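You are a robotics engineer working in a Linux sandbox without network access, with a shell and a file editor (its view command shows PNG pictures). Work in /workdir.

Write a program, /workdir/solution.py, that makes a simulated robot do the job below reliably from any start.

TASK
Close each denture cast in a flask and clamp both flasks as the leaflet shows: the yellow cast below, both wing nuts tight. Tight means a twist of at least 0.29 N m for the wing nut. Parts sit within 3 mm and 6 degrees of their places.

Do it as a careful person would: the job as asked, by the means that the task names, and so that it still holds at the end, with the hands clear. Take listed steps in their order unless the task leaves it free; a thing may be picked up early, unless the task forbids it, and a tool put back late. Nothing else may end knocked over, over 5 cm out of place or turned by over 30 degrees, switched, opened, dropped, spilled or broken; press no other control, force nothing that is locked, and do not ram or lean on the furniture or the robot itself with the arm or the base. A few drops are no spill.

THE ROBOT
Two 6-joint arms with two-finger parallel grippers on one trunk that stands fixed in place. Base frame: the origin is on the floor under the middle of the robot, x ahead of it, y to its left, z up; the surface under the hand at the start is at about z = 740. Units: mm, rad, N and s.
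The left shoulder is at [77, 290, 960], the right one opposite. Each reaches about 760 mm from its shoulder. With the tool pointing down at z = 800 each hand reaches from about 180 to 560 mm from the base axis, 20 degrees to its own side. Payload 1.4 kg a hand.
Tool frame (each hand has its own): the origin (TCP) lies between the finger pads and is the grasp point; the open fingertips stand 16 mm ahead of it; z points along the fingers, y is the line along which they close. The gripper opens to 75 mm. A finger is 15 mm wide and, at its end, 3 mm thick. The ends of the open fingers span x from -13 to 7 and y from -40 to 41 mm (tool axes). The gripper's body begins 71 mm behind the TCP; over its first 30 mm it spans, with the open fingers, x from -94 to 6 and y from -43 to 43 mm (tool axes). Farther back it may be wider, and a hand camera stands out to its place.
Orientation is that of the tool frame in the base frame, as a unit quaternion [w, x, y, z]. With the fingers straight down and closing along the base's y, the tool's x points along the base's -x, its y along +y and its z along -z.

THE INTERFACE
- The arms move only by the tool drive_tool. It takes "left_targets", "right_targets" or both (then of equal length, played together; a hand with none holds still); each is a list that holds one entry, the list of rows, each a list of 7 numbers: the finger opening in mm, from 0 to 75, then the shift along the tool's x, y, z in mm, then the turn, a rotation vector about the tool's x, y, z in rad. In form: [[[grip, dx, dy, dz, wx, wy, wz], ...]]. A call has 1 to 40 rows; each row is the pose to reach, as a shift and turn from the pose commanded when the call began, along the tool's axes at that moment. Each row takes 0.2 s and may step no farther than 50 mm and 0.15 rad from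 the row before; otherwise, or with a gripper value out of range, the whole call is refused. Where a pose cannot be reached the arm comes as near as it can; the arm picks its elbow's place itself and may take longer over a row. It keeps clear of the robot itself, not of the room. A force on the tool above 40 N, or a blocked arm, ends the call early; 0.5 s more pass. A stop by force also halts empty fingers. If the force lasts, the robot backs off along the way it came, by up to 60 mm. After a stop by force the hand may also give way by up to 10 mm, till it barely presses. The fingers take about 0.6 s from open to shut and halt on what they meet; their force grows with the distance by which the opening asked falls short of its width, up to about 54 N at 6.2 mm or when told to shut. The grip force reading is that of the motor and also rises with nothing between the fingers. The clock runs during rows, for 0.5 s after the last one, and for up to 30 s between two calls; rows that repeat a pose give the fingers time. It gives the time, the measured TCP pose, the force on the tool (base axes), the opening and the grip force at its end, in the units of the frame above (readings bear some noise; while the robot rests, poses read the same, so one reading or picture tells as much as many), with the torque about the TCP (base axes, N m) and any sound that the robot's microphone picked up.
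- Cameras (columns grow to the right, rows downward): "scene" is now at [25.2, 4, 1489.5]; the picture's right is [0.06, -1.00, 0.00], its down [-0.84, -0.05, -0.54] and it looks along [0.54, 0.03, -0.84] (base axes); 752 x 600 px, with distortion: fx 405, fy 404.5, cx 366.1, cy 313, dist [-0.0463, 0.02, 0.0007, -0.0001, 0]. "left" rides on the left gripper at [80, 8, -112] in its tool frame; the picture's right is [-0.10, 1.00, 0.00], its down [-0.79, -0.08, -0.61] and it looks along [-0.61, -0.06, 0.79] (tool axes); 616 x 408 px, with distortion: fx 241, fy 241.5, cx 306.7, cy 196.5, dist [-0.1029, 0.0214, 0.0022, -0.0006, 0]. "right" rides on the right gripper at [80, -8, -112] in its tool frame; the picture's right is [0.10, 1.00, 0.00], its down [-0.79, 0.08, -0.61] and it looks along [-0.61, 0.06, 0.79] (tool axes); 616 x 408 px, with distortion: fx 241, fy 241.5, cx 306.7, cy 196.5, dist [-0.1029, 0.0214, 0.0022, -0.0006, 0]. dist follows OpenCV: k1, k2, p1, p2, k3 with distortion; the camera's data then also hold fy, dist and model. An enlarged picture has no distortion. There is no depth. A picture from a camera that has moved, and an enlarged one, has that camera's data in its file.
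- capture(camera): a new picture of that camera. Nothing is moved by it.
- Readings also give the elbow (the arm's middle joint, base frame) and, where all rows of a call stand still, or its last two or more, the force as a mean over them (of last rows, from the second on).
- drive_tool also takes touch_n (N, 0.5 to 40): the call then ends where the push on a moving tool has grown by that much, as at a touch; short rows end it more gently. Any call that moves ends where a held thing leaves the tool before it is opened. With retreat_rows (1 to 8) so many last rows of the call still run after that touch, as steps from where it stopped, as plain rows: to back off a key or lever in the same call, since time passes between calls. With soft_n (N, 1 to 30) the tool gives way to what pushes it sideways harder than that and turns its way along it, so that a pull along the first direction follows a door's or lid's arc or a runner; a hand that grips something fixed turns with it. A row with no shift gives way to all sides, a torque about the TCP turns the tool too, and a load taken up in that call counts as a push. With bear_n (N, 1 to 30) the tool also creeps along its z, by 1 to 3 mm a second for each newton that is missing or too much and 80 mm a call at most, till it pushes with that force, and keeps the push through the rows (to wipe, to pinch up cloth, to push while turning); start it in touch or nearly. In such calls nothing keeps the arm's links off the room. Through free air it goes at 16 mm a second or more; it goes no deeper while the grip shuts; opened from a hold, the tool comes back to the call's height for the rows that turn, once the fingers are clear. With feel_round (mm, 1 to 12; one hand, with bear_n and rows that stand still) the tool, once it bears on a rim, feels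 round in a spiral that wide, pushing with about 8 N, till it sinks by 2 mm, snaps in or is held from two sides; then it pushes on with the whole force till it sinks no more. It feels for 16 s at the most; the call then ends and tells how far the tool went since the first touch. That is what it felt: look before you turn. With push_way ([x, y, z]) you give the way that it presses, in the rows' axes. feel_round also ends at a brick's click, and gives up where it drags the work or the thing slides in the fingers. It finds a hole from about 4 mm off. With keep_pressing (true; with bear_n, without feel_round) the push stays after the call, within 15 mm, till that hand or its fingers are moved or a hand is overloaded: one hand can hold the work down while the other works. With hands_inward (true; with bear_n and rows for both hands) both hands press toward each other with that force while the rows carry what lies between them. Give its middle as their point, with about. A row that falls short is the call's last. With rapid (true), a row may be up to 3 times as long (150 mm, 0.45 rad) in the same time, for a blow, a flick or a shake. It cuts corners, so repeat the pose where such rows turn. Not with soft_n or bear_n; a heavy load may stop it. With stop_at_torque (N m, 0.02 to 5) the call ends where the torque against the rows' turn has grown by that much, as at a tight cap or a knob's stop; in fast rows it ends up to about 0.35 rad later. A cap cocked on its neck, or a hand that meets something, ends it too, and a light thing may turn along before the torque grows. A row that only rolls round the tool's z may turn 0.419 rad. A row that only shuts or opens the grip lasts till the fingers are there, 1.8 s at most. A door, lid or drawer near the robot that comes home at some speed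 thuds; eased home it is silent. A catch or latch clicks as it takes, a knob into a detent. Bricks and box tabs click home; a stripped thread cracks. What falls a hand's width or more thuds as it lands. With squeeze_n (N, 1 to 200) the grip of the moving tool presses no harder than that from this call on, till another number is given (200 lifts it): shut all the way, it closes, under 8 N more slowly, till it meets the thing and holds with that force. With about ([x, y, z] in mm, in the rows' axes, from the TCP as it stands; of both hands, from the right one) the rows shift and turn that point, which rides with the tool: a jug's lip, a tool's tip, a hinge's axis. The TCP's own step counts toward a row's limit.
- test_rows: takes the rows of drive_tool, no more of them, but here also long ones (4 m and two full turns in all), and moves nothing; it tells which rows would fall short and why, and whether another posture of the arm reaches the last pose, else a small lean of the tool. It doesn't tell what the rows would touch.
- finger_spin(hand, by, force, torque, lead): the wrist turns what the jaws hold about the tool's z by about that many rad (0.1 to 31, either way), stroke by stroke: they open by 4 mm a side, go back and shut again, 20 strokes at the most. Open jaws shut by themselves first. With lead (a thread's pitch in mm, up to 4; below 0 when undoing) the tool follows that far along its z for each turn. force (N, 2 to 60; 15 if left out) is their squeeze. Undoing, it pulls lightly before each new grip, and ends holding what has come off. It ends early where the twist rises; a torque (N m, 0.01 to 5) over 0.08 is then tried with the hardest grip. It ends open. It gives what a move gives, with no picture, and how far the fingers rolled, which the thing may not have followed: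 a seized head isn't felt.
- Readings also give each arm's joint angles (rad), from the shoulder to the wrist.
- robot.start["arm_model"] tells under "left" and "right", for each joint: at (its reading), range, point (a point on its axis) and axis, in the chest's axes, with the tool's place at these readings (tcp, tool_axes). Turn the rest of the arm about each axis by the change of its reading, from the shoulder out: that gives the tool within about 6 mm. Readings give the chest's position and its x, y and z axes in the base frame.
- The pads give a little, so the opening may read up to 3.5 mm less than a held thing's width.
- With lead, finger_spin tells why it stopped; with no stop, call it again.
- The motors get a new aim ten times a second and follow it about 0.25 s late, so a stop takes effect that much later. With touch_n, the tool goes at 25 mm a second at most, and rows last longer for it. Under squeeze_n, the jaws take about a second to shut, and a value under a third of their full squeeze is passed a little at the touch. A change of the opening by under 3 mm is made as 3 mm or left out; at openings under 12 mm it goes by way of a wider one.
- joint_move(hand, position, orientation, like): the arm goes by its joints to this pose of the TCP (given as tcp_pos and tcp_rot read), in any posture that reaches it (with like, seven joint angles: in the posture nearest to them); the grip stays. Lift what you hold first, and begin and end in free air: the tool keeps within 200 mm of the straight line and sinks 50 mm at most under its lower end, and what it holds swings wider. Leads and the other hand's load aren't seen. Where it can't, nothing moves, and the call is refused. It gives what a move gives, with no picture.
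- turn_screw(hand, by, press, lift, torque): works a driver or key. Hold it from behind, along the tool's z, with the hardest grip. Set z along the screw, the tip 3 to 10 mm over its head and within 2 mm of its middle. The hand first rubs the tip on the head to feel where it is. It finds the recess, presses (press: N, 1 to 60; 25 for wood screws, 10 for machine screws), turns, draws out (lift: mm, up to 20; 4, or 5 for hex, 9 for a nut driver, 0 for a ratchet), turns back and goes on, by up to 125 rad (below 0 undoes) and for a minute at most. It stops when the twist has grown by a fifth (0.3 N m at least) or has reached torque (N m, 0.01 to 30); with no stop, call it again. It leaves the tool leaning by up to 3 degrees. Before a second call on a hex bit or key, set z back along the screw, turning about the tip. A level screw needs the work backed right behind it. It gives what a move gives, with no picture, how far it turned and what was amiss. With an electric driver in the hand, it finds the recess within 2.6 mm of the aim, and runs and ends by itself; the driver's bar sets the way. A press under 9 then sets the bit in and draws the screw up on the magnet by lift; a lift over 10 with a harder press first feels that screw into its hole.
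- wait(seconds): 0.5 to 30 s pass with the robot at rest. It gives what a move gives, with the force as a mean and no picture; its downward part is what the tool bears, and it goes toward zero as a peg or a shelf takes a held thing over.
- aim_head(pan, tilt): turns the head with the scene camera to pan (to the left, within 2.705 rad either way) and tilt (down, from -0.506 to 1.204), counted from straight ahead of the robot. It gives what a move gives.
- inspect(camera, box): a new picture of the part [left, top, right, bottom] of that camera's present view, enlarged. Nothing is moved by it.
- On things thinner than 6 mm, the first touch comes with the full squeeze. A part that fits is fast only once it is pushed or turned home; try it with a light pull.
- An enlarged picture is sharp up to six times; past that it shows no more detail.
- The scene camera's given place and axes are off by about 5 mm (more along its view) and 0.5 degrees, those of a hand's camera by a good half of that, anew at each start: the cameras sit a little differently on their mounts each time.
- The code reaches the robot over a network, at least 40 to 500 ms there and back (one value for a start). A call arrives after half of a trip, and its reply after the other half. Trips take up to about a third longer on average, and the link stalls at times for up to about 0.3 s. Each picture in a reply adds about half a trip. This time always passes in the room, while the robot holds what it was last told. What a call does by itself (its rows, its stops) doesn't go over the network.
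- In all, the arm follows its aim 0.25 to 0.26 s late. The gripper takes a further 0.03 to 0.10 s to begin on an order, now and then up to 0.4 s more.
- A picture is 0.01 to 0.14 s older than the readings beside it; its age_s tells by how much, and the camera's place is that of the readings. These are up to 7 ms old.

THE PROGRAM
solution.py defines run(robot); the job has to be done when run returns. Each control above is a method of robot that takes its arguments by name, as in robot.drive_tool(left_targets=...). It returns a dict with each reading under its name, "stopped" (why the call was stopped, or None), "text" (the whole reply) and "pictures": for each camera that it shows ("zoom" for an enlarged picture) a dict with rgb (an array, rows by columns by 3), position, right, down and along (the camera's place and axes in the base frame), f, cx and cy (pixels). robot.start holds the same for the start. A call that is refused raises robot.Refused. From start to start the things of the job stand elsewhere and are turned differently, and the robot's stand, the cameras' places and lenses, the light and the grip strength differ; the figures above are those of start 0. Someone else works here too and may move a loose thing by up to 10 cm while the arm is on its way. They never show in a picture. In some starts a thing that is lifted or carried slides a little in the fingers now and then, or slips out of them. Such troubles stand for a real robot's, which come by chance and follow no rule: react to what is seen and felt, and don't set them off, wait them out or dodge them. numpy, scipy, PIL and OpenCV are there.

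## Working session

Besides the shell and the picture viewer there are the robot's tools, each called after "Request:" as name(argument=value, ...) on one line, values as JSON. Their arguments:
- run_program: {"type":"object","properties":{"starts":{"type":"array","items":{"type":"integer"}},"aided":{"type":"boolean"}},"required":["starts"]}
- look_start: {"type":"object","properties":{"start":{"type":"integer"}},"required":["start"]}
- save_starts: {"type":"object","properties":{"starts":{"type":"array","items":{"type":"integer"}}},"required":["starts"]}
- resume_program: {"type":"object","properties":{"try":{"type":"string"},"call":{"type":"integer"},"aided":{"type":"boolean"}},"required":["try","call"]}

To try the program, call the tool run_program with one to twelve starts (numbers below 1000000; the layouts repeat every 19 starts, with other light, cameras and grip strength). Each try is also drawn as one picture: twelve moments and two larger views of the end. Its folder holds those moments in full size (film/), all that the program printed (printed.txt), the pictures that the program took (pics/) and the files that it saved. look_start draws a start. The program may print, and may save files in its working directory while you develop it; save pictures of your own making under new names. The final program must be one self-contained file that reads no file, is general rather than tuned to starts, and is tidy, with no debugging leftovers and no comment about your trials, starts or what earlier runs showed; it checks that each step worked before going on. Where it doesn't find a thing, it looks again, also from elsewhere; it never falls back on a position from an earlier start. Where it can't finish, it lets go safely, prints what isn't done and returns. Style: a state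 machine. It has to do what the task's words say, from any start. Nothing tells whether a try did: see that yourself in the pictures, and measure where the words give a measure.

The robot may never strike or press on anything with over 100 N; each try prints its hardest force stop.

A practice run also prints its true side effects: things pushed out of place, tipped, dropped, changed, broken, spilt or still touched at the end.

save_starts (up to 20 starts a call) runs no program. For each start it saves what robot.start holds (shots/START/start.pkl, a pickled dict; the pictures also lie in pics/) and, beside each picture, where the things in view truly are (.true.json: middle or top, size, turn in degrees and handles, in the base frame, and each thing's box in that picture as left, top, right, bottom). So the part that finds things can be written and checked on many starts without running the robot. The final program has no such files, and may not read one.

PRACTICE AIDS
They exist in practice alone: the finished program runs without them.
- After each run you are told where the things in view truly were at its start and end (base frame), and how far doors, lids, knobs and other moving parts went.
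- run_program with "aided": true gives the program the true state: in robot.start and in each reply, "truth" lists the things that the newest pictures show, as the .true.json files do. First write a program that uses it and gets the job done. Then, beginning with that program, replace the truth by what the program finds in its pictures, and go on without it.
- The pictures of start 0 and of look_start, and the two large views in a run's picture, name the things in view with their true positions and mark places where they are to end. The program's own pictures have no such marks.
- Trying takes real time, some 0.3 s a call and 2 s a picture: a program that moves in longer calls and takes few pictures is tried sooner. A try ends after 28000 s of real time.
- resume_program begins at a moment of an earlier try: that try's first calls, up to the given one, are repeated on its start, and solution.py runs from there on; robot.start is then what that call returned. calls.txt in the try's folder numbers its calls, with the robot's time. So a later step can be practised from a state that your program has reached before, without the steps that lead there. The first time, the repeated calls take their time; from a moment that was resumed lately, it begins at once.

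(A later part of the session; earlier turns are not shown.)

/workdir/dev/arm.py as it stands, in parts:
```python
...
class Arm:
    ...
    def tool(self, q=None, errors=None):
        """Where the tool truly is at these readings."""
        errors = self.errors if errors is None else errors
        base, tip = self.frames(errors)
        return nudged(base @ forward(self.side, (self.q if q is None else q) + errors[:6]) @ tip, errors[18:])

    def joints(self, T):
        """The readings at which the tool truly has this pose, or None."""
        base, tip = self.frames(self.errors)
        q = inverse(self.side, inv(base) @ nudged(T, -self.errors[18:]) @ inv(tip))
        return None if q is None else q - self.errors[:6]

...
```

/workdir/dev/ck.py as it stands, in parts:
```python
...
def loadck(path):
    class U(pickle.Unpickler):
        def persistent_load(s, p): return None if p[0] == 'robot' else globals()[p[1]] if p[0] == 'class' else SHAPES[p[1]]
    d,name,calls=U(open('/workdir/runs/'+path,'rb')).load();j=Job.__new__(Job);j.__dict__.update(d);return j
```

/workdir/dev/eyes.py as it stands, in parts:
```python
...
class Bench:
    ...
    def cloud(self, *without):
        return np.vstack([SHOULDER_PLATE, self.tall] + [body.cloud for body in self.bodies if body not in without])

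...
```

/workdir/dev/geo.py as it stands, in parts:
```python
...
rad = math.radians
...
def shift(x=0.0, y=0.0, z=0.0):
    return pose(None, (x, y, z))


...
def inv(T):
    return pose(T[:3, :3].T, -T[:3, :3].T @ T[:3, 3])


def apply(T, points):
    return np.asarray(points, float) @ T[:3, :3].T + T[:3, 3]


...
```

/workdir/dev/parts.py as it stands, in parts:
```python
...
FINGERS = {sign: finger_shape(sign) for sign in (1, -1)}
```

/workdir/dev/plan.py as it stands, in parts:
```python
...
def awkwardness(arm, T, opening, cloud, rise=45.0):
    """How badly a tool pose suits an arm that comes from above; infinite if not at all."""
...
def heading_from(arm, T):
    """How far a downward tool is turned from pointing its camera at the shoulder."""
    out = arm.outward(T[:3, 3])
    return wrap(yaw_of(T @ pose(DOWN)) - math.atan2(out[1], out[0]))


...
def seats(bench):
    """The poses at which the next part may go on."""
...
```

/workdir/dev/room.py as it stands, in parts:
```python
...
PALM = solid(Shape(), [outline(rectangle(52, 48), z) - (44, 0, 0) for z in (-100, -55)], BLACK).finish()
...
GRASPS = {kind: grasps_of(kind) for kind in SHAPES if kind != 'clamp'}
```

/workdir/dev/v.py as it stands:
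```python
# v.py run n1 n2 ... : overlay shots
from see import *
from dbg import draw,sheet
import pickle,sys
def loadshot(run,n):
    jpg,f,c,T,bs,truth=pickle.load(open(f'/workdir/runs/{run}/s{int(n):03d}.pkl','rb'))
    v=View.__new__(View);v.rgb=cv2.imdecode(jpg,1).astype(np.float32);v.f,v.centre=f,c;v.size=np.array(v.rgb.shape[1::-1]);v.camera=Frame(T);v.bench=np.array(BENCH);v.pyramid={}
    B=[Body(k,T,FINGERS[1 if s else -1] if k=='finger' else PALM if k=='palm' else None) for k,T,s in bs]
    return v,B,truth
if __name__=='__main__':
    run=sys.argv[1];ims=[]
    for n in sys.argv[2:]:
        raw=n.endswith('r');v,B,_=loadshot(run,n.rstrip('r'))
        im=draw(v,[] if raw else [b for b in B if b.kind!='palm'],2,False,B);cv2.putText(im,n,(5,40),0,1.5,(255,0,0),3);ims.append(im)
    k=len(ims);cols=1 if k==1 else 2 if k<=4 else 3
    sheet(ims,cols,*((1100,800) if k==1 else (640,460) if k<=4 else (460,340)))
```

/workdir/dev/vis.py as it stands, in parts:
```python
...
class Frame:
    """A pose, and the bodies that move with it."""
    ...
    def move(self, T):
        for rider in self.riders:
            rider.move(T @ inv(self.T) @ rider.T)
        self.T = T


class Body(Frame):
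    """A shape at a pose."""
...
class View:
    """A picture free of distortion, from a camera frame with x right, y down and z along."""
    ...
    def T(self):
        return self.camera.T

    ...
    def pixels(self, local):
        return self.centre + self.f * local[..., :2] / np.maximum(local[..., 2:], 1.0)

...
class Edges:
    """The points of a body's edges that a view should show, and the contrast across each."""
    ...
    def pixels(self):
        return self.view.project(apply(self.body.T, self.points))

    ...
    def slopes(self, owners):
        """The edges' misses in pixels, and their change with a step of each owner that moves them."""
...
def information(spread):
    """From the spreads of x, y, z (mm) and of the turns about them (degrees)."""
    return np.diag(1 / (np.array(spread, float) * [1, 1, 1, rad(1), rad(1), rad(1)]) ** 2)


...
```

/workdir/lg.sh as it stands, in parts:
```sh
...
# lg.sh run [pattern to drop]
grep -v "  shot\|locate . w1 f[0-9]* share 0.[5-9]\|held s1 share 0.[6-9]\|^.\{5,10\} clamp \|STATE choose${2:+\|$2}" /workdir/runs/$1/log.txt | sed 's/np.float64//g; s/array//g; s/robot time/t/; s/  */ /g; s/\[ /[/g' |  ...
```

```bash
cd /workdir; grep " X \|EXC\|held\|grasp" runs/031_start8/log.txt | sed 's/array//g; s/  */ /g; s/[(]//g; s/[)]//g' | cut -c1-220
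```

```text
 0 c145 grasp [ 38.4 -14.1 30.5] 0.0 q [-13.5 49.3 78.1 54.3 2.8 80.9]
 5 c147 held s1 share 0.78 seen 272 [ 0.2 0.2 -0.2 -0.1 0.3 -0.1]
 5 c147 shot 1 held
 5 c147 X 0 [470.5 162.9 818.2] tilt 1.36 q [-13.6 47.1 75.5 59.4 3.0 80.7] 7.4 room 26.4
 9 c149 held s1 share 0.80 seen 272 [ 0.1 0.1 -0.1 -0.2 0.0 0.0]
 9 c149 shot 2 held
 9 c149 X 4 [472.2 192.4 830.0] tilt 1.1 q [-10.1 47.4 72.3 62.0 2.6 63.8] 7.4 room 26.5
 12 c151 held s1 share 0.81 seen 271 [-0.0 -0.0 0.1 -0.0 0.0 0.0]
 12 c151 shot 3 held
 12 c151 X 8 [477.1 235.2 829.4] tilt 1.02 q [-6.0 50.0 67.9 63.6 2.8 40.0] 7.4 room 25.64
 15 c153 EXC Stopped'stopped in row 7 left hand: the held thing left the tool; the commanded pose is now the measured one'
```

```bash
cd /workdir; grep -n "TROUBLE" runs/027_start0/log.txt | cut -c1-150; grep -B12 -m1 "TROUBLE" runs/027_start0/log.txt | sed 's/np.float64//g; s/array//g; s/  */ /g' | cut -c1-160; echo; grep -n "wound\| nut \[\|regrip\|pull " runs/027_start0/log.txt | sed 's/np.float64//g; s/array//g; s/  */ /g' | cut -c1-150 | awk 'NR%1==0' | grep -v " nut \[" | head -90
```

```text
348: 424 c169 TROUBLE Trouble('the bottom is not where it was')
369: 442 c182 TROUBLE Trouble('the bottom is not well in the hand')
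390: 457 c194 TROUBLE Trouble('the fingers did not get round the bottom')
724: 798 c350 TROUBLE Trouble('the plate or its seat does not show')
2463:4322 c1376 TROUBLE Trouble('the nut does not show on its post')
2531:4434 c1413 TROUBLE Trouble('the nut does not show on its post')
2549:4441 c1418 TROUBLE Trouble('the nut does not show on its post')
2568:4451 c1424 TROUBLE Trouble('the nut does not show on its post')
2589:4461 c1432 TROUBLE Trouble('the nut does not show on its post')
2632:4499 c1445 TROUBLE Stopped('stopped in row 8 (left hand): the torque grew by the amount asked; the commanded pose is now the measured one')
2699:4612 c1484 TROUBLE Trouble('the nut does not show on its post')
2771:4717 c1520 TROUBLE Trouble('the nut does not show on its post')
2789:4725 c1525 TROUBLE Trouble('the nut does not show on its post')
2809:4734 c1531 TROUBLE Trouble('the nut does not show on its post')
2828:4744 c1537 TROUBLE Trouble('the nut does not show on its post')
2847:4754 c1543 TROUBLE Trouble('the nut does not show on its post')
 408 c163 STATE take robot time 308.2
 414 c164 f r n25 [ 3.2 -13.4 -8.1 4.2 -12.1 -3.0] mm [-1.1 -0.2 5.6] None [ 0.0 1.2 -1.0]
 418 c165 f l n21 [ -4.8 -3.0 8.6 -11.1 -2.7 -4.9] mm [-0.3 -2.9 -0.4] None [1.0 1.0 0.2]
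 419 c166 locate l w1 f241 share 0.81 seen 711 [-1.3 -0.3 0.1 -0.0 -0.1 -0.1]
 419 c166 shot 90 around
 421 c167 f l n8 [-2.1 3.0 0.1 6.3 4.4 1.3] mm [-2.1 -0.1 -2.0] None [-3.0 -0.2 -0.1]
 422 c168 locate l w1 f605 share 0.01 seen 269 [ 0.0 0.4 0.0 -0.0 0.0 0.0]
 422 c168 locate l w3 f605 share 0.01 seen 269 [ 0.0 0.7 0.1 -0.0 0.0 0.0]
 422 c168 locate l w9 f605 share 0.19 seen 264 [-10.3 -18.7 -3.0 1.3 -0.6 -0.5]
 422 c168 shot 91 at
 423 c169 locate l w1 f241 share 0.45 seen 571 [-0.3 0.2 -0.1 0.0 -0.0 0.0]
 424 c169 shot 92 around
 424 c169 TROUBLE Trouble('the bottom is not where it was')

41: 90 c26 STATE pull robot time 53.8
1106:1245 c525 pull 0.28 [-2.2 1.2 -7.3]
1117:1260 c534 regrip 18.7 [ 0.3 0.6 0.3 0.6 -0.2 -0.2]
1120:1283 c538 wound 179 twist 0.01 height 7.08
1129:1290 c543 regrip 18.7 [-0.8 0.1 -1.4 -0.3 0.3 -0.9]
1132:1311 c547 wound 180 twist -0.01 height 6.59
1142:1318 c553 regrip 18.7 [-0.1 0.3 -0.1 0.2 -0.0 0.2]
1145:1340 c557 wound 181 twist 0.0 height 5.96
1155:1348 c563 regrip 18.7 [ 0.0 0.0 0.8 -0.6 0.3 -1.3]
1158:1371 c567 wound 182 twist 0.01 height 5.3
1167:1378 c572 regrip 18.7 [ 0.0 -0.1 0.6 0.0 0.3 -0.1]
1170:1399 c576 wound 181 twist 0.03 height 4.69
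1178:1405 c580 regrip 18.7 [-0.5 0.3 -1.3 -0.2 0.4 0.3]
1181:1428 c584 wound 184 twist -0.01 height 4.02
1190:1435 c589 regrip 18.7 [ 0.1 0.2 -0.8 -0.1 0.1 -1.0]
1193:1457 c593 wound 182 twist 0.01 height 3.26
1204:1467 c600 regrip 18.7 [-0.3 0.3 0.5 -0.2 0.8 -0.5]
1207:1493 c604 wound 181 twist -0.01 height 2.55
1215:1500 c608 regrip 18.7 [ 0.2 0.3 -0.8 -0.0 0.3 0.2]
1218:1524 c612 wound 182 twist -0.01 height 1.76
1226:1531 c616 regrip 18.7 [ 0.5 0.7 -1.5 -0.0 0.3 0.1]
1230:1569 c621 wound 183 twist 0.03 height 0.98
1238:1577 c625 regrip 18.7 [-0.1 0.2 -1.6 -0.0 0.3 0.0]
1243:1631 c631 wound 181 twist 0.13 height 0.24
1320:1791 c678 pull 0.21 [-2.2 -0.8 -8.4]
1328:1805 c684 regrip 18.7 [ 0.8 -1.4 -0.2 -0.2 -0.0 -0.2]
1331:1837 c688 wound 181 twist -0.04 height 7.94
1340:1845 c693 regrip 18.7 [ 0.3 -0.1 0.1 0.2 -0.3 -0.1]
1343:1875 c697 wound 181 twist 0.02 height 7.27
1351:1882 c701 regrip 18.7 [ 0.4 -0.6 -0.8 -0.3 -0.0 0.2]
1354:1909 c705 wound 182 twist 0.04 height 6.67
1362:1916 c709 regrip 18.7 [ 0.1 -0.8 0.1 -0.1 -0.1 0.2]
1365:1944 c713 wound 182 twist -0.0 height 5.95
1373:1951 c717 regrip 18.7 [ 1.0 -1.4 -0.4 -0.2 -0.1 -0.1]
1376:1983 c721 wound 182 twist -0.01 height 5.17
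1384:1990 c725 regrip 18.7 [ 0.8 -0.9 0.1 -0.2 -0.0 -0.0]
1387:2019 c729 wound 181 twist 0.03 height 4.52
1395:2026 c733 regrip 18.9 [ 0.7 -1.0 -0.1 0.1 -0.3 0.1]
1398:2055 c737 wound 182 twist -0.01 height 3.78
1407:2064 c742 regrip 18.7 [-0.0 -0.2 0.1 0.2 -0.1 -0.0]
1410:2093 c746 wound 182 twist 0.02 height 2.98
1418:2101 c750 regrip 18.7 [-0.1 0.7 0.3 -0.0 -0.0 0.2]
1421:2132 c754 wound 182 twist 0.01 height 2.25
1429:2139 c758 regrip 18.7 [ 0.4 -0.5 -0.3 0.0 -0.3 0.1]
1432:2169 c762 wound 182 twist 0.02 height 1.44
1440:2176 c766 regrip 18.7 [-0.1 0.6 -0.8 -0.1 0.0 0.2]
1445:2242 c772 wound 182 twist 0.17 height 0.59
1453:2250 c776 regrip 18.7 [ 0.7 -0.6 -0.0 -0.1 -0.1 -0.1]
1459:2309 c783 wound 95 twist 0.57 height 0.14
1480:2330 c793 regrip 18.9 [-0.4 0.1 -1.3 -0.1 0.3 -0.6]
1486:2397 c800 wound 98 twist 0.5 height 0.09
1514:2423 c814 regrip 18.7 [ 0.9 0.4 0.7 0.2 -0.2 -0.2]
1517:2450 c818 wound 30 twist 0.72 height -0.01
1540:2470 c829 regrip 18.7 [ 0.7 -0.0 -0.6 -0.0 -0.1 0.1]
1543:2498 c833 wound 29 twist 0.52 height -0.53
1567:2522 c845 regrip 18.7 [ 0.2 0.1 -1.2 0.1 0.1 -0.3]
1570:2549 c849 wound 29 twist 0.73 height 0.1
1604:2578 c865 regrip 18.7 [ 0.5 0.3 1.0 -0.2 0.2 1.2]
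1607:2604 c869 wound 30 twist 0.57 height -0.29
1636:2629 c883 regrip 18.7 [ 0.2 -0.1 -0.4 -0.0 0.8 -0.4]
1639:2658 c887 wound 28 twist 0.73 height 0.11
1670:2686 c903 regrip 18.5 [ 0.3 0.8 0.5 -0.2 -0.0 0.6]
1673:2719 c907 wound 56 twist 0.83 height -0.22
1697:2743 c919 regrip 18.7 [ 0.9 -0.1 -0.6 -0.1 0.1 -0.2]
1700:2775 c923 wound 31 twist 0.88 height 0.45
1721:2799 c934 regrip 18.7 [-0.1 0.6 -1.6 0.3 0.1 0.1]
1724:2839 c938 wound 29 twist 0.84 height -0.25
1747:2863 c949 regrip 18.7 [-0.1 -0.5 -0.2 -0.3 0.3 -0.1]
1750:2897 c953 wound 30 twist 0.9 height 0.43
1775:2924 c966 regrip 18.7 [-0.0 0.1 -0.2 -0.5 0.2 0.9]
1778:2957 c970 wound 28 twist 0.82 height -1.22
1803:2992 c983 regrip 18.7 [-0.0 0.0 -0.1 0.3 0.4 -0.5]
1806:3025 c987 wound 32 twist 0.99 height -0.1
1829:3050 c999 regrip 18.7 [-0.2 0.5 0.1 -0.2 0.5 -0.5]
1832:3084 c1003 wound 30 twist 1.12 height -1.37
1856:3109 c1015 regrip 18.7 [-0.6 0.3 0.8 0.4 0.2 -0.1]
1859:3143 c1019 wound 32 twist 1.03 height -0.59
1883:3168 c1031 regrip 18.7 [ 0.6 -0.4 1.4 -0.9 0.3 -0.2]
1886:3200 c1035 wound 30 twist 1.16 height -0.91
1910:3223 c1047 regrip 18.7 [-0.5 -0.5 0.5 0.0 0.4 -0.2]
1913:3253 c1051 wound 28 twist 0.95 height -0.38
1936:3275 c1062 regrip 18.7 [ 0.4 -0.7 1.2 -0.1 -0.2 0.1]
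1939:3305 c1066 wound 29 twist 1.23 height -1.75
1967:3342 c1082 regrip 18.7 [-0.5 -0.7 -0.5 -0.1 0.8 0.6]
1970:3374 c1086 wound 31 twist 1.01 height -0.39
1992:3396 c1097 regrip 18.9 [ 0.2 -0.4 -1.2 0.2 -0.0 -0.1]
1995:3430 c1101 wound 30 twist 1.34 height -1.66
2018:3453 c1112 regrip 18.7 [ 1.0 0.2 -0.5 -0.0 -0.2 -0.2]
2021:3484 c1116 wound 32 twist 1.04 height -0.33
2044:3507 c1127 regrip 18.7 [-0.0 -0.5 0.4 -0.0 0.0 -0.1]
```

```bash
cd /workdir; F="s/np.float64//g; s/array//g; s/  */ /g"; sed -n '349,392p' runs/027_start0/log.txt | sed "$F" | cut -c1-140 | grep -v "STATE\|clamp"; echo; sed -n '712,724p' runs/027_start0/log.txt | sed "$F" | cut -c1-140; echo;  sed -n '2452,2463p' runs/027_start0/log.txt | sed "$F" | cut -c1-140
```

```text
 424 c169 MOVE ('bottom', 'left', (1.5), 'p', -10, ([559.0, 179.0]), True)
 427 c170 f l n8 [-1.2 0.1 4.1 -1.0 0.5 -3.4] mm [-1.0 -0.6 -1.2] None [-0.4 0.0 0.4]
 428 c171 locate l w1 f241 share 0.79 seen 679 [-0.7 -0.2 -0.4 0.0 -0.0 -0.0]
 428 c171 shot 93 around
 430 c172 f l n7 [ 0.7 -4.0 7.8 -5.4 -0.9 6.9] mm [0.2 0.3 0.1] None [-6.2 0.9 -0.3]
 431 c173 locate l w1 f608 share 0.69 seen 268 [ 0.6 -0.6 -0.3 0.0 -0.0 -0.0]
 431 c173 shot 94 at
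 432 c174 f l n6 [-0.7 -5.9 18.6 -8.8 6.2 1.4] mm [-1.9 0.8 -2.2] None [1.4 0.2 0.0]
 433 c175 f l n1 [ -0.1 1.9 -25.6 5.2 4.6 -1.0] mm [5.4 0.2 5.7] None [1.5 0.3 0.1]
 434 c176 f l n1 [-0.1 -0.3 -9.7 1.2 -0.8 1.9] mm [ 2.4 -0.4 2.9] None [-0.3 0.0 0.0]
 435 c177 f l n1 [ 0.5 0.5 11.6 0.5 -0.4 4.2] mm [-3.2 0.5 -3.4] None [-4.5 0.4 0.7]
 435 c177 at grasp [-2.0 3.1 2.8 -0.7 -0.3 -1.0]
 437 c178 gripped bottom 16.4 of 7.1 force 54.3
 441 c181 f l n7 [ 2.0 15.9 5.3 -5.0 0.2 -1.3] mm [-2.4 1.3 -9.7] None [ 0.2 -0.4 -0.8]
 442 c182 locate l w1 f241 share 0.76 seen 627 [-1.2 -0.2 -0.2 0.0 -0.1 -0.0]
 442 c182 shot 95 around
 442 c182 TROUBLE Trouble('the bottom is not well in the hand')
 442 c182 MOVE ('bottom', 'left', (1.5), 'p', -10, ([559.0, 178.0]), True)
 444 c183 f l n4 [ 1.0 3.0 14.6 -12.1 -0.1 1.0] mm [-0.7 0.6 -5.3] None [ 3.1 -0.5 -0.3]
 445 c184 locate l w1 f241 share 0.79 seen 671 [-0.1 -0.1 -0.2 0.0 -0.0 -0.0]
 445 c184 shot 96 around
 447 c185 f l n6 [ 0.5 -10.9 29.7 -9.4 -1.6 4.4] mm [-3.4 0.4 -2.2] None [-3.1 0.0 -0.4]
 447 c186 locate l w1 f601 share 0.69 seen 268 [ 0.0 -0.5 -0.4 0.0 -0.0 -0.0]
 447 c186 shot 97 at
 448 c187 f l n1 [ 0.2 -0.7 14.0 -1.7 1.5 -1.3] mm [-3.1 0.6 -3.6] None [-1.5 0.6 -0.1]
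 449 c188 f l n1 [ 0.2 0.2 7.6 1.2 -1.8 0.1] mm [-2.3 0.0 -2.1] None [-0.8 -0.7 0.0]
 450 c189 f l n1 [ 0.5 2.3 -6.6 0.9 0.2 2.0] mm [1.3 0.2 0.6] None [-5.2 -0.2 0.1]
 452 c190 f l n6 [ -0.2 8.7 -11.7 11.0 7.4 -4.0] mm [-1.1 1.1 -2.1] None [-1.3 0.0 0.5]
 454 c191 f l n1 [ -0.1 2.8 -28.6 5.5 3.3 2.6] mm [5.9 0.0 6.1] None [-3.2 -0.4 -0.5]
 454 c192 f l n1 [ 0.7 -0.2 -15.2 -1.5 0.1 -0.1] mm [4.4 0.0 4.3] None [-3.6 1.4 -0.4]
 455 c193 f l n1 [ 0.4 1.6 -19.5 3.1 -1.1 0.2] mm [ 4.2 -0.3 4.6] None [-5.3 0.1 -0.4]
 455 c193 at grasp [ 2.2 -4.1 -4.1 0.5 0.4 0.3]
 457 c194 f l n7 [ 1.7 11.3 2.9 1.0 0.3 -4.1] mm [-2.5 1.1 -6.9] None [ 0.4 -0.2 -0.9]
 457 c194 TROUBLE Trouble('the fingers did not get round the bottom')

 793 c346 line up [-2.1 2.0 -4.1 0.0 2.6 0.1] step [ 0.0 0.0 12.8 0.0 0.0 3.4]
 795 c347 f l n1 [ -1.5 0.7 -13.0 1.6 -0.2 -0.3] mm [ 1.1 -2.3 3.1] plate [-0.3 0.9 -6.0]
 795 c348 locate l w1 f356 share 0.46 seen 14 [ 0.0 0.0 -0.0 -0.0 -0.0 -0.0]
 795 c348 shot 181 at
 796 c348 held s1 share 0.63 seen 83 [ 0.1 -0.0 -0.3 -0.0 0.2 -0.1]
 796 c348 shot 182 held
 796 c348 line up [-1.2 2.1 -4.1 -0.2 2.5 -0.1] step [ 0.0 0.0 11.3 0.0 0.0 -2.8]
 797 c349 f l n1 [-0.0 -0.4 -0.4 -0.8 0.0 1.8] mm [ 0.1 -0.2 0.3] plate [ 0.0 -0.4 -5.2]
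 798 c350 locate l w1 f356 share 0.25 seen 30 [ 0.0 0.0 -0.0 -0.0 -0.0 -0.0]
 798 c350 locate l w3 f356 share 0.26 seen 29 [ 0.1 0.0 -0.1 -0.0 -0.0 -0.0]
 798 c350 locate l w9 f356 share 0.27 seen 29 [ 0.1 0.0 -0.3 -0.0 -0.0 -0.0]
 798 c350 shot 183 at
 798 c350 TROUBLE Trouble('the plate or its seat does not show')

4310 c1371 STATE choose robot time 2546.1
4310 c1371 STATE wind robot time 2546.1
4314 c1372 f r n23 [ 2.9 12.8 -6.7 2.6 -0.2 -2.0] mm [ 1.4 -1.0 -1.5] None [-0.3 -1.9 0.3]
4320 c1374 f l n32 [-0.7 -4.9 10.1 -1.6 -0.2 2.0] mm [-1.6 1.1 -0.6] None [-1.8 1.2 -1.8]
4321 c1375 locate l w1 f241 share 0.66 seen 439 [-0.6 -0.7 0.2 -0.1 -0.0 0.1]
4321 c1375 shot 534 around
4322 c1376 locate l w1 f639 share 0.58 seen 346 [ 0.1 0.2 0.4 0.0 -0.0 0.1]
4322 c1376 shot 535 at
4322 c1376 judge s1 share 0.48 seen 73 [-0.1 -0.4 0.3 0.0 -0.0 0.3]
4322 c1376 judge s2 share 0.48 seen 74 [-0.0 -0.3 0.6 0.0 -0.1 0.1]
4322 c1376 judge s5 share 0.45 seen 83 [ 0.1 -0.1 0.9 0.2 -0.4 14.5]
4322 c1376 TROUBLE Trouble('the nut does not show on its post')
```

```bash
cd /workdir/dev; cat ck.py; ls ../runs/027_start0/ck1[6-9]* ../runs/027_start0/ck2[01]?_*; python3 - <<'E'
from ck import *
for c in ('163_take','169_take','182_take','194_take'):
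    j=loadck(f'027_start0/ck{c}.pkl');a=j.move.arm;m=j.move
    print(c,a.q*1000,'fr',a.friction*1000,'sag',a.sag*1000,'goal q',a.joints(m.part.T@m.grasp.T)*1000,m.grasp.T[:3,3],m.grasp.pitch)
E
python3 v.py 027_start0 94 95 183r 535; cd ..; sed -n '393,420p' runs/027_start0/log.txt | sed "s/np.float64//g; s/array//g; s/  */ /g" | cut -c1-140 | grep -v "STATE\|clamp\|shot"
```

```text
from job import *
import pickle
def loadck(path):
    class U(pickle.Unpickler):
        def persistent_load(s, p): return None if p[0] == 'robot' else globals()[p[1]] if p[0] == 'class' else SHAPES[p[1]]
    d,name,calls=U(open('/workdir/runs/'+path,'rb')).load();j=Job.__new__(Job);j.__dict__.update(d);return j
../runs/027_start0/ck162_check.pkl
../runs/027_start0/ck163_choose.pkl
../runs/027_start0/ck163_take.pkl
../runs/027_start0/ck169_choose.pkl
../runs/027_start0/ck169_recover.pkl
../runs/027_start0/ck169_take.pkl
../runs/027_start0/ck182_choose.pkl
../runs/027_start0/ck182_recover.pkl
../runs/027_start0/ck182_take.pkl
../runs/027_start0/ck194_choose.pkl
../runs/027_start0/ck194_recover.pkl
../runs/027_start0/ck194_take.pkl
../runs/027_start0/ck19_set_down.pkl
../runs/027_start0/ck205_put_on.pkl
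../runs/027_start0/ck219_leave.pkl
163_take [1152.2 -107.1 1762.3 1194.3    0.3   -2.0] fr [ 9.6 26.6 21.2 25.7 20.0 19.3] sag [-3.8  2.5  2.6 -6.6  1.2 -0.3] goal q [-123.6 1049.3 1143.1  911.1 -121.3 1967.7] [-37.8 -15.7  31.1] -0.17453292519943295
169_take [-124.6 1027.9 1104.7  983.8 -117.0 1963.0] fr [ 8.6 26.6 22.8 24.8 19.5 20.3] sag [-2.2  2.5 -0.5 -5.0  2.2  1.4] goal q [ -90.9 1257.9  726.4 1127.5 -122.5 1937.9] [-37.8 -15.7  31.1] -0.17453292519943295
182_take [ -89.0 1221.6  664.4 1257.4 -123.8 1948.1] fr [ 8.9 28.6 18.9 22.2 20.2 18.7] sag [-1.7  5.9 -5.3  0.3  0.9  0.0] goal q [ -90.3 1264.1  713.3 1135.5 -123.6 1935.5] [-37.8 -15.7  31.1] -0.17453292519943295
194_take [ -85.5 1197.7  679.3 1215.0 -130.6 1927.0] fr [ 8.9 28.4 28.4 25.1 20.0 19.1] sag [-1.7  5.6 -3.4  3.7  0.2 -0.8] goal q [ -89.8 1259.9  721.5 1130.9 -124.3 1936.3] [-37.8 -15.7  31.1] -0.17453292519943295
 458 c194 MOVE ('bottom', 'left', (1.5), 'p', -10, ([560.0, 178.0]), True)
 459 c195 f l n4 [ 1.4 -4.3 2.2 -1.4 3.4 0.3] mm [0.6 1.2 1.5] None [-0.9 0.0 0.0]
 460 c196 locate l w1 f241 share 0.79 seen 680 [-0.4 0.4 0.1 0.0 -0.0 0.0]
 462 c197 f l n7 [ 1.1 12.9 -8.4 19.3 -2.7 -3.7] mm [-4.5 0.5 -4.8] None [-4.7 0.6 0.1]
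 463 c198 locate l w1 f593 share 0.67 seen 267 [ 0.9 -1.1 -0.0 0.0 0.0 -0.0]
 464 c199 f l n1 [ 0.2 -0.0 -23.7 -0.5 1.4 0.1] mm [ 6.0 -0.2 6.5] None [ 3.1 -0.7 -0.2]
 465 c200 f l n1 [-0.1 0.7 1.8 1.5 -1.9 0.1] mm [-0.9 -0.3 -0.8] None [-4.8 -0.3 0.0]
 467 c201 f l n6 [-0.8 -3.9 27.6 -7.2 1.3 -1.4] mm [-5.3 0.2 -5.5] None [-5.3 -0.2 -0.2]
 468 c202 f l n1 [-0.6 -1.2 1.5 -0.6 0.5 0.1] mm [-0.1 -0.3 0.2] None [2.3 0.0 0.5]
 468 c202 at grasp [ 0.4 0.2 -0.1 0.2 -0.0 0.2]
 469 c203 gripped bottom 7.8 of 7.1 force 53.9
 472 c204 f l n6 [ -0.5 16.8 15.6 -10.5 39.0 0.4] mm [ -3.7 6.2 -15.5] bottom [ 0.5 -0.1 -6.1]
 473 c205 held s1 share 0.69 seen 256 [-2.6 -0.3 1.1 0.0 0.3 2.4]
 498 c208 f l n42 [-1.3 12.5 10.4 1.7 -9.6 3.0] mm [-3.8 1.3 -8.5] bottom [ 1.2 -1.8 -5.5]
 499 c209 locate l w1 f241 share 0.72 seen 170 [-0.9 -0.0 0.3 0.1 0.1 -0.0]
 508 c210 f l n24 [ 3.5 7.9 -12.6 12.4 -2.8 6.9] mm [ 0.9 0.5 -0.2] bottom [ 0.2 -0.8 -5.8]
 509 c211 locate l w1 f537 share 0.88 seen 123 [ 0.5 0.3 -0.2 -0.0 0.1 -0.0]
 509 c211 held s1 share 0.85 seen 249 [-0.0 0.2 0.6 -0.3 0.1 -0.2]
 509 c211 line up [ 0.8 -4.1 -5.9 -1.2 -1.3 -0.7] step [ 0.0 15.6 0.0 -14.0 -5.8 -12.0]
```

View /workdir/m1.png

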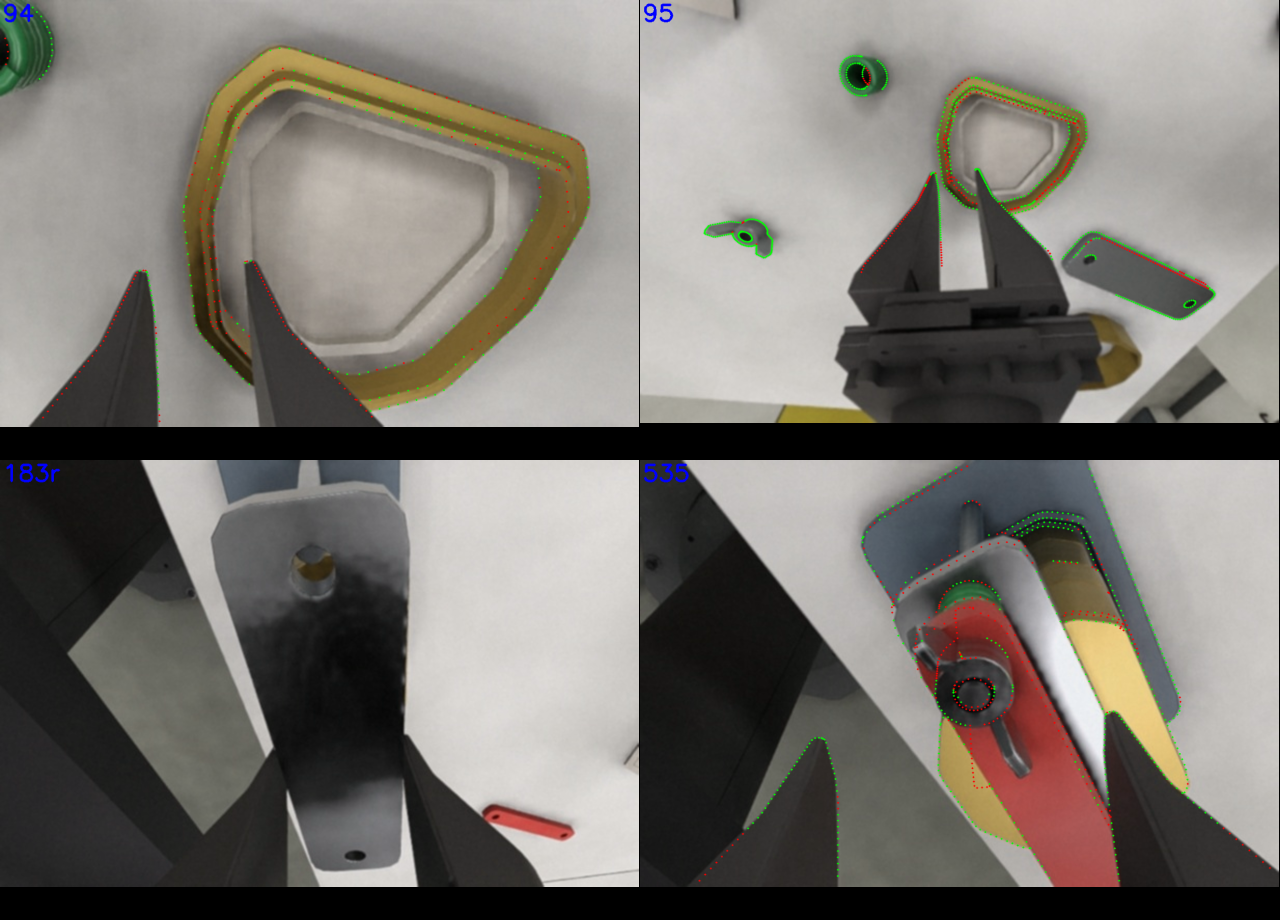

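```bash
cd /workdir; awk '/MOVE \(.plate.*True/{f=1} /MOVE \(.nut/{f=0} f' runs/027_start0/log.txt | sed "s/np.float64//g; s/array//g; s/  */ /g; s/\[ /[/g" | cut -c1-150 | grep "line up\|lowered\|seen \[\|SITS\|MOVE\|TROUBLE\|locate . w. f[3-9]" | awk '/locate/{printf "%s ",$7"/"$9; next} {print}' | cut -c1-190 | head -70
```

```text
 728 c317 MOVE ('plate', 'left', (3.8), 'p', 10, ([388.0, 279.0]), True)
share/seen share/seen  760 c330 line up [0.3 -0.6 -8.2 -0.7 -1.3 -0.1] step [0.0 20.0 0.0 0.0 0.0 -3.4]
share/seen  763 c332 line up [-0.0 -1.1 0.6 -0.7 -1.2 0.1] step [0.0 0.0 -4.2 0.0 -3.7 2.6]
share/seen  765 c334 line up [0.3 -1.0 0.4 -0.8 -1.1 0.0] step [0.0 0.0 -4.2 0.0 -2.5 0.0]
share/seen  768 c336 line up [-0.5 0.1 -0.8 -0.6 -1.0 0.1] step [0.0 0.0 0.0 0.0 0.0 0.0]
 779 c337 lowered [2.3 3.2 -60.3 2.0 2.6 0.3] [-1.5 2.0 25.9]
share/seen share/seen  780 c338 seen [-0.8 3.2 -61.2 1.3 2.8 0.2] ('TRUE', 'pressure plate', [353.0, -8.0, 941.0], -93.0, 3, [935.0, 947.0])
share/seen  786 c340 line up [-0.2 2.5 -4.5 0.3 1.7 0.1] step [0.0 5.7 8.6 0.0 7.8 0.0]
share/seen  788 c342 line up [1.4 0.5 -2.1 0.0 1.8 0.0] step [0.0 5.4 0.0 0.0 6.5 -3.1]
share/seen  791 c344 line up [1.0 -0.4 -0.2 -0.1 2.1 0.0] step [0.0 0.0 -3.8 0.0 2.0 0.0]
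share/seen  793 c346 line up [-2.1 2.0 -4.1 0.0 2.6 0.1] step [0.0 0.0 12.8 0.0 0.0 3.4]
share/seen  796 c348 line up [-1.2 2.1 -4.1 -0.2 2.5 -0.1] step [0.0 0.0 11.3 0.0 0.0 -2.8]
share/seen share/seen share/seen  798 c350 TROUBLE Trouble('the plate or its seat does not show')
share/seen  805 c354 line up [1.7 -2.8 -4.9 -1.4 -1.3 0.2] step [0.0 21.2 -15.8 0.0 -2.7 3.9]
share/seen  808 c356 line up [1.3 -2.1 1.8 -1.2 -1.3 0.1] step [0.0 0.0 -11.2 0.0 -2.3 0.0]
share/seen  810 c358 line up [-0.2 0.9 -1.8 -0.9 -1.1 0.2] step [0.0 4.3 0.0 0.0 3.4 5.5]
share/seen  813 c360 line up [-0.4 -0.1 -0.4 -1.1 -1.1 -0.1] step [0.0 0.0 0.0 0.0 0.0 0.0]
 824 c361 lowered [2.0 3.1 -60.4 1.6 2.8 0.2] [-2.7 3.8 26.5]
share/seen share/seen  826 c362 seen [-1.0 3.7 -60.7 1.4 2.9 0.1] ('TRUE', 'pressure plate', [353.0, -8.0, 941.0], -93.0, 3, [935.0, 947.0])
share/seen  832 c364 line up [0.9 2.7 0.7 0.3 1.4 0.3] step [0.0 -5.3 6.0 0.0 13.3 2.6]
share/seen  834 c366 line up [1.1 1.1 1.5 -0.2 2.0 -0.3] step [0.0 -3.6 0.0 0.0 6.9 -4.5]
share/seen  837 c368 line up [-0.0 -0.0 1.5 -0.5 2.4 -0.3] step [0.0 0.0 0.0 0.0 0.0 0.0]
 848 c369 lowered [2.2 1.2 -47.9 1.4 5.3 -0.3] [-1.3 2.5 22.9]
share/seen  849 c370 seen [0.2 2.4 -48.3 6.7 5.2 -0.1] ('TRUE', 'pressure plate', [352.0, -6.0, 927.0], -93.0, 8, [911.0, 943.0])
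share/seen  855 c372 line up [0.4 0.3 -2.2 6.1 4.4 0.0] step [0.0 116.0 -178.9 158.9 2.7 0.0]
share/seen  858 c374 line up [1.5 -1.4 1.2 1.9 1.0 -0.0] step [0.0 0.0 -9.0 0.0 0.0 0.0]
share/seen share/seen share/seen  861 c376 line up [-1.2 2.0 -3.8 2.6 1.5 -0.2] step [0.0 45.0 -59.2 57.7 0.0 -5.1]
share/seen  864 c378 line up [-0.7 0.1 0.1 0.8 0.1 0.2] step [0.0 0.0 0.0 0.0 0.0 6.2]
share/seen  866 c380 line up [-0.6 -0.0 0.0 0.6 0.0 0.1] step [0.0 0.0 0.0 0.0 0.0 0.0]
 877 c381 lowered [1.9 1.6 -49.8 2.5 3.4 0.2] [-1.6 -0.9 23.5]
share/seen  878 c382 seen [0.3 0.8 -50.3 0.8 3.4 0.2] ('TRUE', 'pressure plate', [351.0, -7.0, 930.0], -93.0, 3, [924.0, 936.0])
share/seen  884 c384 line up [5.5 -0.6 -3.3 0.3 1.4 0.4] step [8.9 19.5 -19.0 0.0 0.0 0.0]
share/seen  887 c386 line up [2.6 -2.5 -1.0 0.2 1.4 -0.1] step [0.0 12.2 -16.1 0.0 0.0 -2.7]
share/seen  890 c388 line up [0.7 -0.3 0.3 0.4 1.7 -0.0] step [0.0 0.0 0.0 0.0 0.0 0.0]
 900 c389 lowered [2.3 0.4 -0.9 -0.4 1.8 0.3] [0.7 0.0 3.5]
share/seen  901 c390 seen [1.0 -0.6 -1.8 -0.9 1.8 0.3] ('TRUE', 'pressure plate', [351.0, -6.0, 879.0], -93.0, 2, [871.0, 886.0])
share/seen  911 c394 SITS plate [0.6 -1.5 -0.8 0.3 1.7 0.1] [354.8 -5.9 872.7] ('TRUE', 'pressure plate', [351.0, -5.0, 877.0], -93.0, 0, [872.0, 882.0])
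 913 c394 MOVE ('spring', 'left', (6.0), 'p', 38, ([655.0, 146.0]), ([480.0, 190.0]))
share/seen  948 c412 MOVE ('spring', 'left', (1.8), 'p', 0, ([477.0, 192.0]), True)
share/seen share/seen  978 c424 line up [3.6 -0.4 -4.9 -0.4 -2.8 0.0] step [0.0 22.6 -11.4 0.0 11.7 0.0]
share/seen  981 c426 line up [0.6 0.7 0.7 -0.4 -2.7 -0.0] step [0.0 0.0 0.0 0.0 4.7 0.0]
share/seen  984 c428 line up [0.3 0.5 0.6 -0.6 -2.5 0.0] step [0.0 0.0 0.0 0.0 0.0 0.0]
 992 c429 lowered [3.2 2.1 1.4 -0.9 -2.9 -0.0] [-0.3 -0.9 7.1]
share/seen  993 c430 seen [-0.6 -0.0 -0.0 -1.8 0.4 -0.0] ('TRUE', 'green spring', [355.0, 62.0, 897.0], 21.0, 3, [882.0, 913.0])
share/seen 1002 c434 SITS spring [-0.0 -1.1 -0.3 -1.2 1.0 -0.0] [358.9 61.6 882.0] ('TRUE', 'green spring', [355.0, 62.0, 897.0], 20.0, 0, [882.0, 912.0])
1003 c434 MOVE ('spring', 'left', (6.0), 'p', 44, ([658.0, 74.0]), ([480.0, -170.0]))
share/seen 1039 c453 MOVE ('spring', 'right', (1.8), 'p', 0, ([481.0, -167.0]), True)
share/seen share/seen 1081 c470 line up [-0.6 1.3 -7.6 1.5 -1.5 -0.0] step [0.0 20.9 0.0 0.0 7.1 8.1]
share/seen 1084 c472 line up [-0.1 0.4 1.6 1.2 -2.1 -0.0] step [0.0 0.0 0.0 0.0 0.0 0.0]
1094 c473 lowered [0.1 -0.7 -1.1 1.4 -1.9 0.0] [0.9 0.9 8.5]
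share/seen 1095 c474 seen [-0.4 0.0 -1.6 2.5 -0.9 0.0] ('TRUE', 'green spring', [348.0, -73.0, 897.0], -70.0, 2, [882.0, 913.0])
share/seen 1102 c478 SITS spring [-0.1 0.5 -1.8 2.0 0.1 -0.0] [352.2 -75.9 883.5] ('TRUE', 'green spring', [348.0, -74.0, 897.0], -71.0, 0, [882.0, 912.0])
1102 c478 MOVE ('yoke', 'right', (1.4), 'p', 20, ([591.0, -387.0]), True)
share/seen share/seen 1132 c491 line up [0.4 0.1 -5.3 1.1 -1.3 -0.0] step [0.0 13.2 0.0 0.0 0.0 2.1]
share/seen 1135 c493 line up [0.4 0.0 2.2 1.2 -1.1 -0.3] step [0.0 0.0 0.0 0.0 0.0 0.0]
1143 c494 lowered [-0.2 -0.2 -0.0 1.4 -0.8 0.2] [0.4 -1.5 2.7]
share/seen 1144 c495 seen [0.2 -0.2 -0.5 0.5 -0.7 0.2] ('TRUE', 'red yoke', [352.0, -6.0, 918.0], 87.0, 1, [912.0, 925.0])
share/seen 1153 c499 SITS yoke [0.5 -0.1 -0.2 -0.1 -0.5 0.3] [355.0 -7.4 911.9] ('TRUE', 'red yoke', [352.0, -6.0, 918.0], 87.0, 0, [912.0, 924.0])
```

```bash
cd /workdir/dev; python3 - <<'E'
from ck import *
j=loadck('027_start0/ck317_take.pkl');b=j.bench;seat=seats(b)
for kind,zz in (('plate',0),):
  for arm in j.arms[:1]:
    for g in GRASPS[kind]:
        cam=apply(g.T,(80,0,-112))
        if abs(g.pitch)>rad(31) or cam[0]<0 or abs(g.T[0,3])>32: continue
        S=min(seat,key=lambda T:abs(heading_from(arm,T@g.T)));E=shift(z=63.9+6)@S;tool=E@g.T
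        v=View.__new__(View);v.f=356.;v.centre=np.array([300.,250]);v.size=np.array([600,500]);v.camera=Frame(tool@arm.mount)
        riders=[Body('finger', tool @ shift(y=s * 24), FINGERS[s]) for s in FINGERS]+[Body('palm',tool,PALM),Body(kind,E)]
        H=np.zeros((6,6));n=0
        for body in b.stack:
            e=Edges(v,body,b.stack+riders)
            if len(e)>2:
                e.found=e.pixels();J=e.slopes([v.camera])[1][v.camera];H+=J.T@(.3*e.weights[:,None]*J);n+=e.weights.sum()
        C=np.linalg.inv(H+information((5,5,5,1,1,1)));L=np.hstack([np.eye(3),np.cross(np.eye(3),E[:3,3]-v.T[:3,3]).T])
        print(round(math.degrees(g.pitch)),g.T[0,3].round(),cam.round(),'seen',round(n),np.sqrt(np.diag(L@C@L.T)),'awk',round(awkwardness(arm,S@g.T,54,b.cloud(j.move.part),79),2),g.fit_to_place)
E
```

```text
0 0.0 [ 80.0  -0.0 130.0] seen 39 [0.7 1.5 3.8] awk inf True
-10 -2.0 [ 58.0  -0.0 142.0] seen 37 [0.8 1.4 4.8] awk inf True
10 2.0 [100.0  -0.0 114.0] seen 36 [0.7 1.6 3.2] awk 2.19 True
0 -12.0 [ 68.0  -0.0 130.0] seen 36 [0.7 1.3 2.9] awk inf True
0 12.0 [ 92.0  -0.0 130.0] seen 42 [0.6 1.5 2.6] awk inf True
-20 -3.0 [ 33.0  -0.0 151.0] seen 38 [0.5 1.1 1.3] awk inf True
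20 3.0 [117.0  -0.0  96.0] seen 28 [1.2 2.0 3.5] awk 2.11 True
-10 -14.0 [ 46.0  -0.0 142.0] seen 38 [0.8 1.3 4.6] awk inf True
10 -10.0 [ 88.0  -0.0 114.0] seen 28 [1.2 1.8 3.4] awk 2.42 True
-10 10.0 [ 70.0  -0.0 142.0] seen 36 [0.8 1.5 4.7] awk inf True
10 14.0 [112.0  -0.0 114.0] seen 61 [0.5 1.4 1.8] awk 2.05 True
0 -25.0 [ 55.0  -0.0 130.0] seen 27 [1.2 2.2 4.2] awk inf False
0 25.0 [105.0  -0.0 130.0] seen 63 [0.6 1.3 1.9] awk inf False
-30 -5.0 [  8.0  -0.0 155.0] seen 27 [0.6 1.2 1.9] awk inf False
30 5.0 [130.0  -0.0  75.0] seen 5 [1.7 5.2 5.4] awk 2.22 False
-20 -15.0 [ 21.0  -0.0 151.0] seen 44 [0.5 1.1 1.1] awk inf True
20 -9.0 [105.0  -0.0  96.0] seen 22 [1.3 3.5 4.0] awk 2.12 True
-20 9.0 [ 45.0  -0.0 151.0] seen 31 [0.5 1.2 1.8] awk inf True
20 15.0 [129.0  -0.0  96.0] seen 62 [0.5 1.1 1.2] awk 2.1 True
-10 -27.0 [ 33.0  -0.0 142.0] seen 36 [0.7 1.2 3.0] awk inf False
10 -23.0 [ 75.0  -0.0 114.0] seen 23 [1.2 2.9 4.4] awk 2.75 False
-10 23.0 [ 83.0  -0.0 142.0] seen 37 [0.8 1.7 4.5] awk inf False
10 27.0 [125.0  -0.0 114.0] seen 129 [0.4 0.9 1.2] awk 2.07 False
30 -7.0 [118.0  -0.0  75.0] seen 0 [5.5 5.2 5.4] awk 2.2 False
-30 17.0 [  4.0   0.0 155.0] seen 34 [0.6 1.2 1.3] awk inf False
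-30 7.0 [ 20.0  -0.0 155.0] seen 20 [0.9 1.3 4.9] awk inf False
30 17.0 [142.0  -0.0  75.0] seen 33 [0.6 1.4 1.6] awk 2.18 False
-20 -28.0 [  8.0  -0.0 151.0] seen 49 [0.5 1.0 0.9] awk inf False
20 -22.0 [92.0 -0.0 96.0] seen 18 [1.3 3.4 4.1] awk 2.09 False
-20 22.0 [ 58.0  -0.0 151.0] seen 26 [0.8 1.4 3.5] awk inf False
20 28.0 [142.0  -0.0  96.0] seen 121 [0.4 0.9 1.0] awk 2.08 False
30 -20.0 [105.0  -0.0  75.0] seen 0 [5.5 5.2 5.3] awk 2.08 False
-30 30.0 [ 17.0   0.0 155.0] seen 40 [0.7 1.2 1.1] awk inf False
-30 20.0 [ 33.0  -0.0 155.0] seen 18 [1.1 1.3 4.9] awk inf False
30 30.0 [155.0  -0.0  75.0] seen 125 [0.3 0.7 0.7] awk 2.16 False
```

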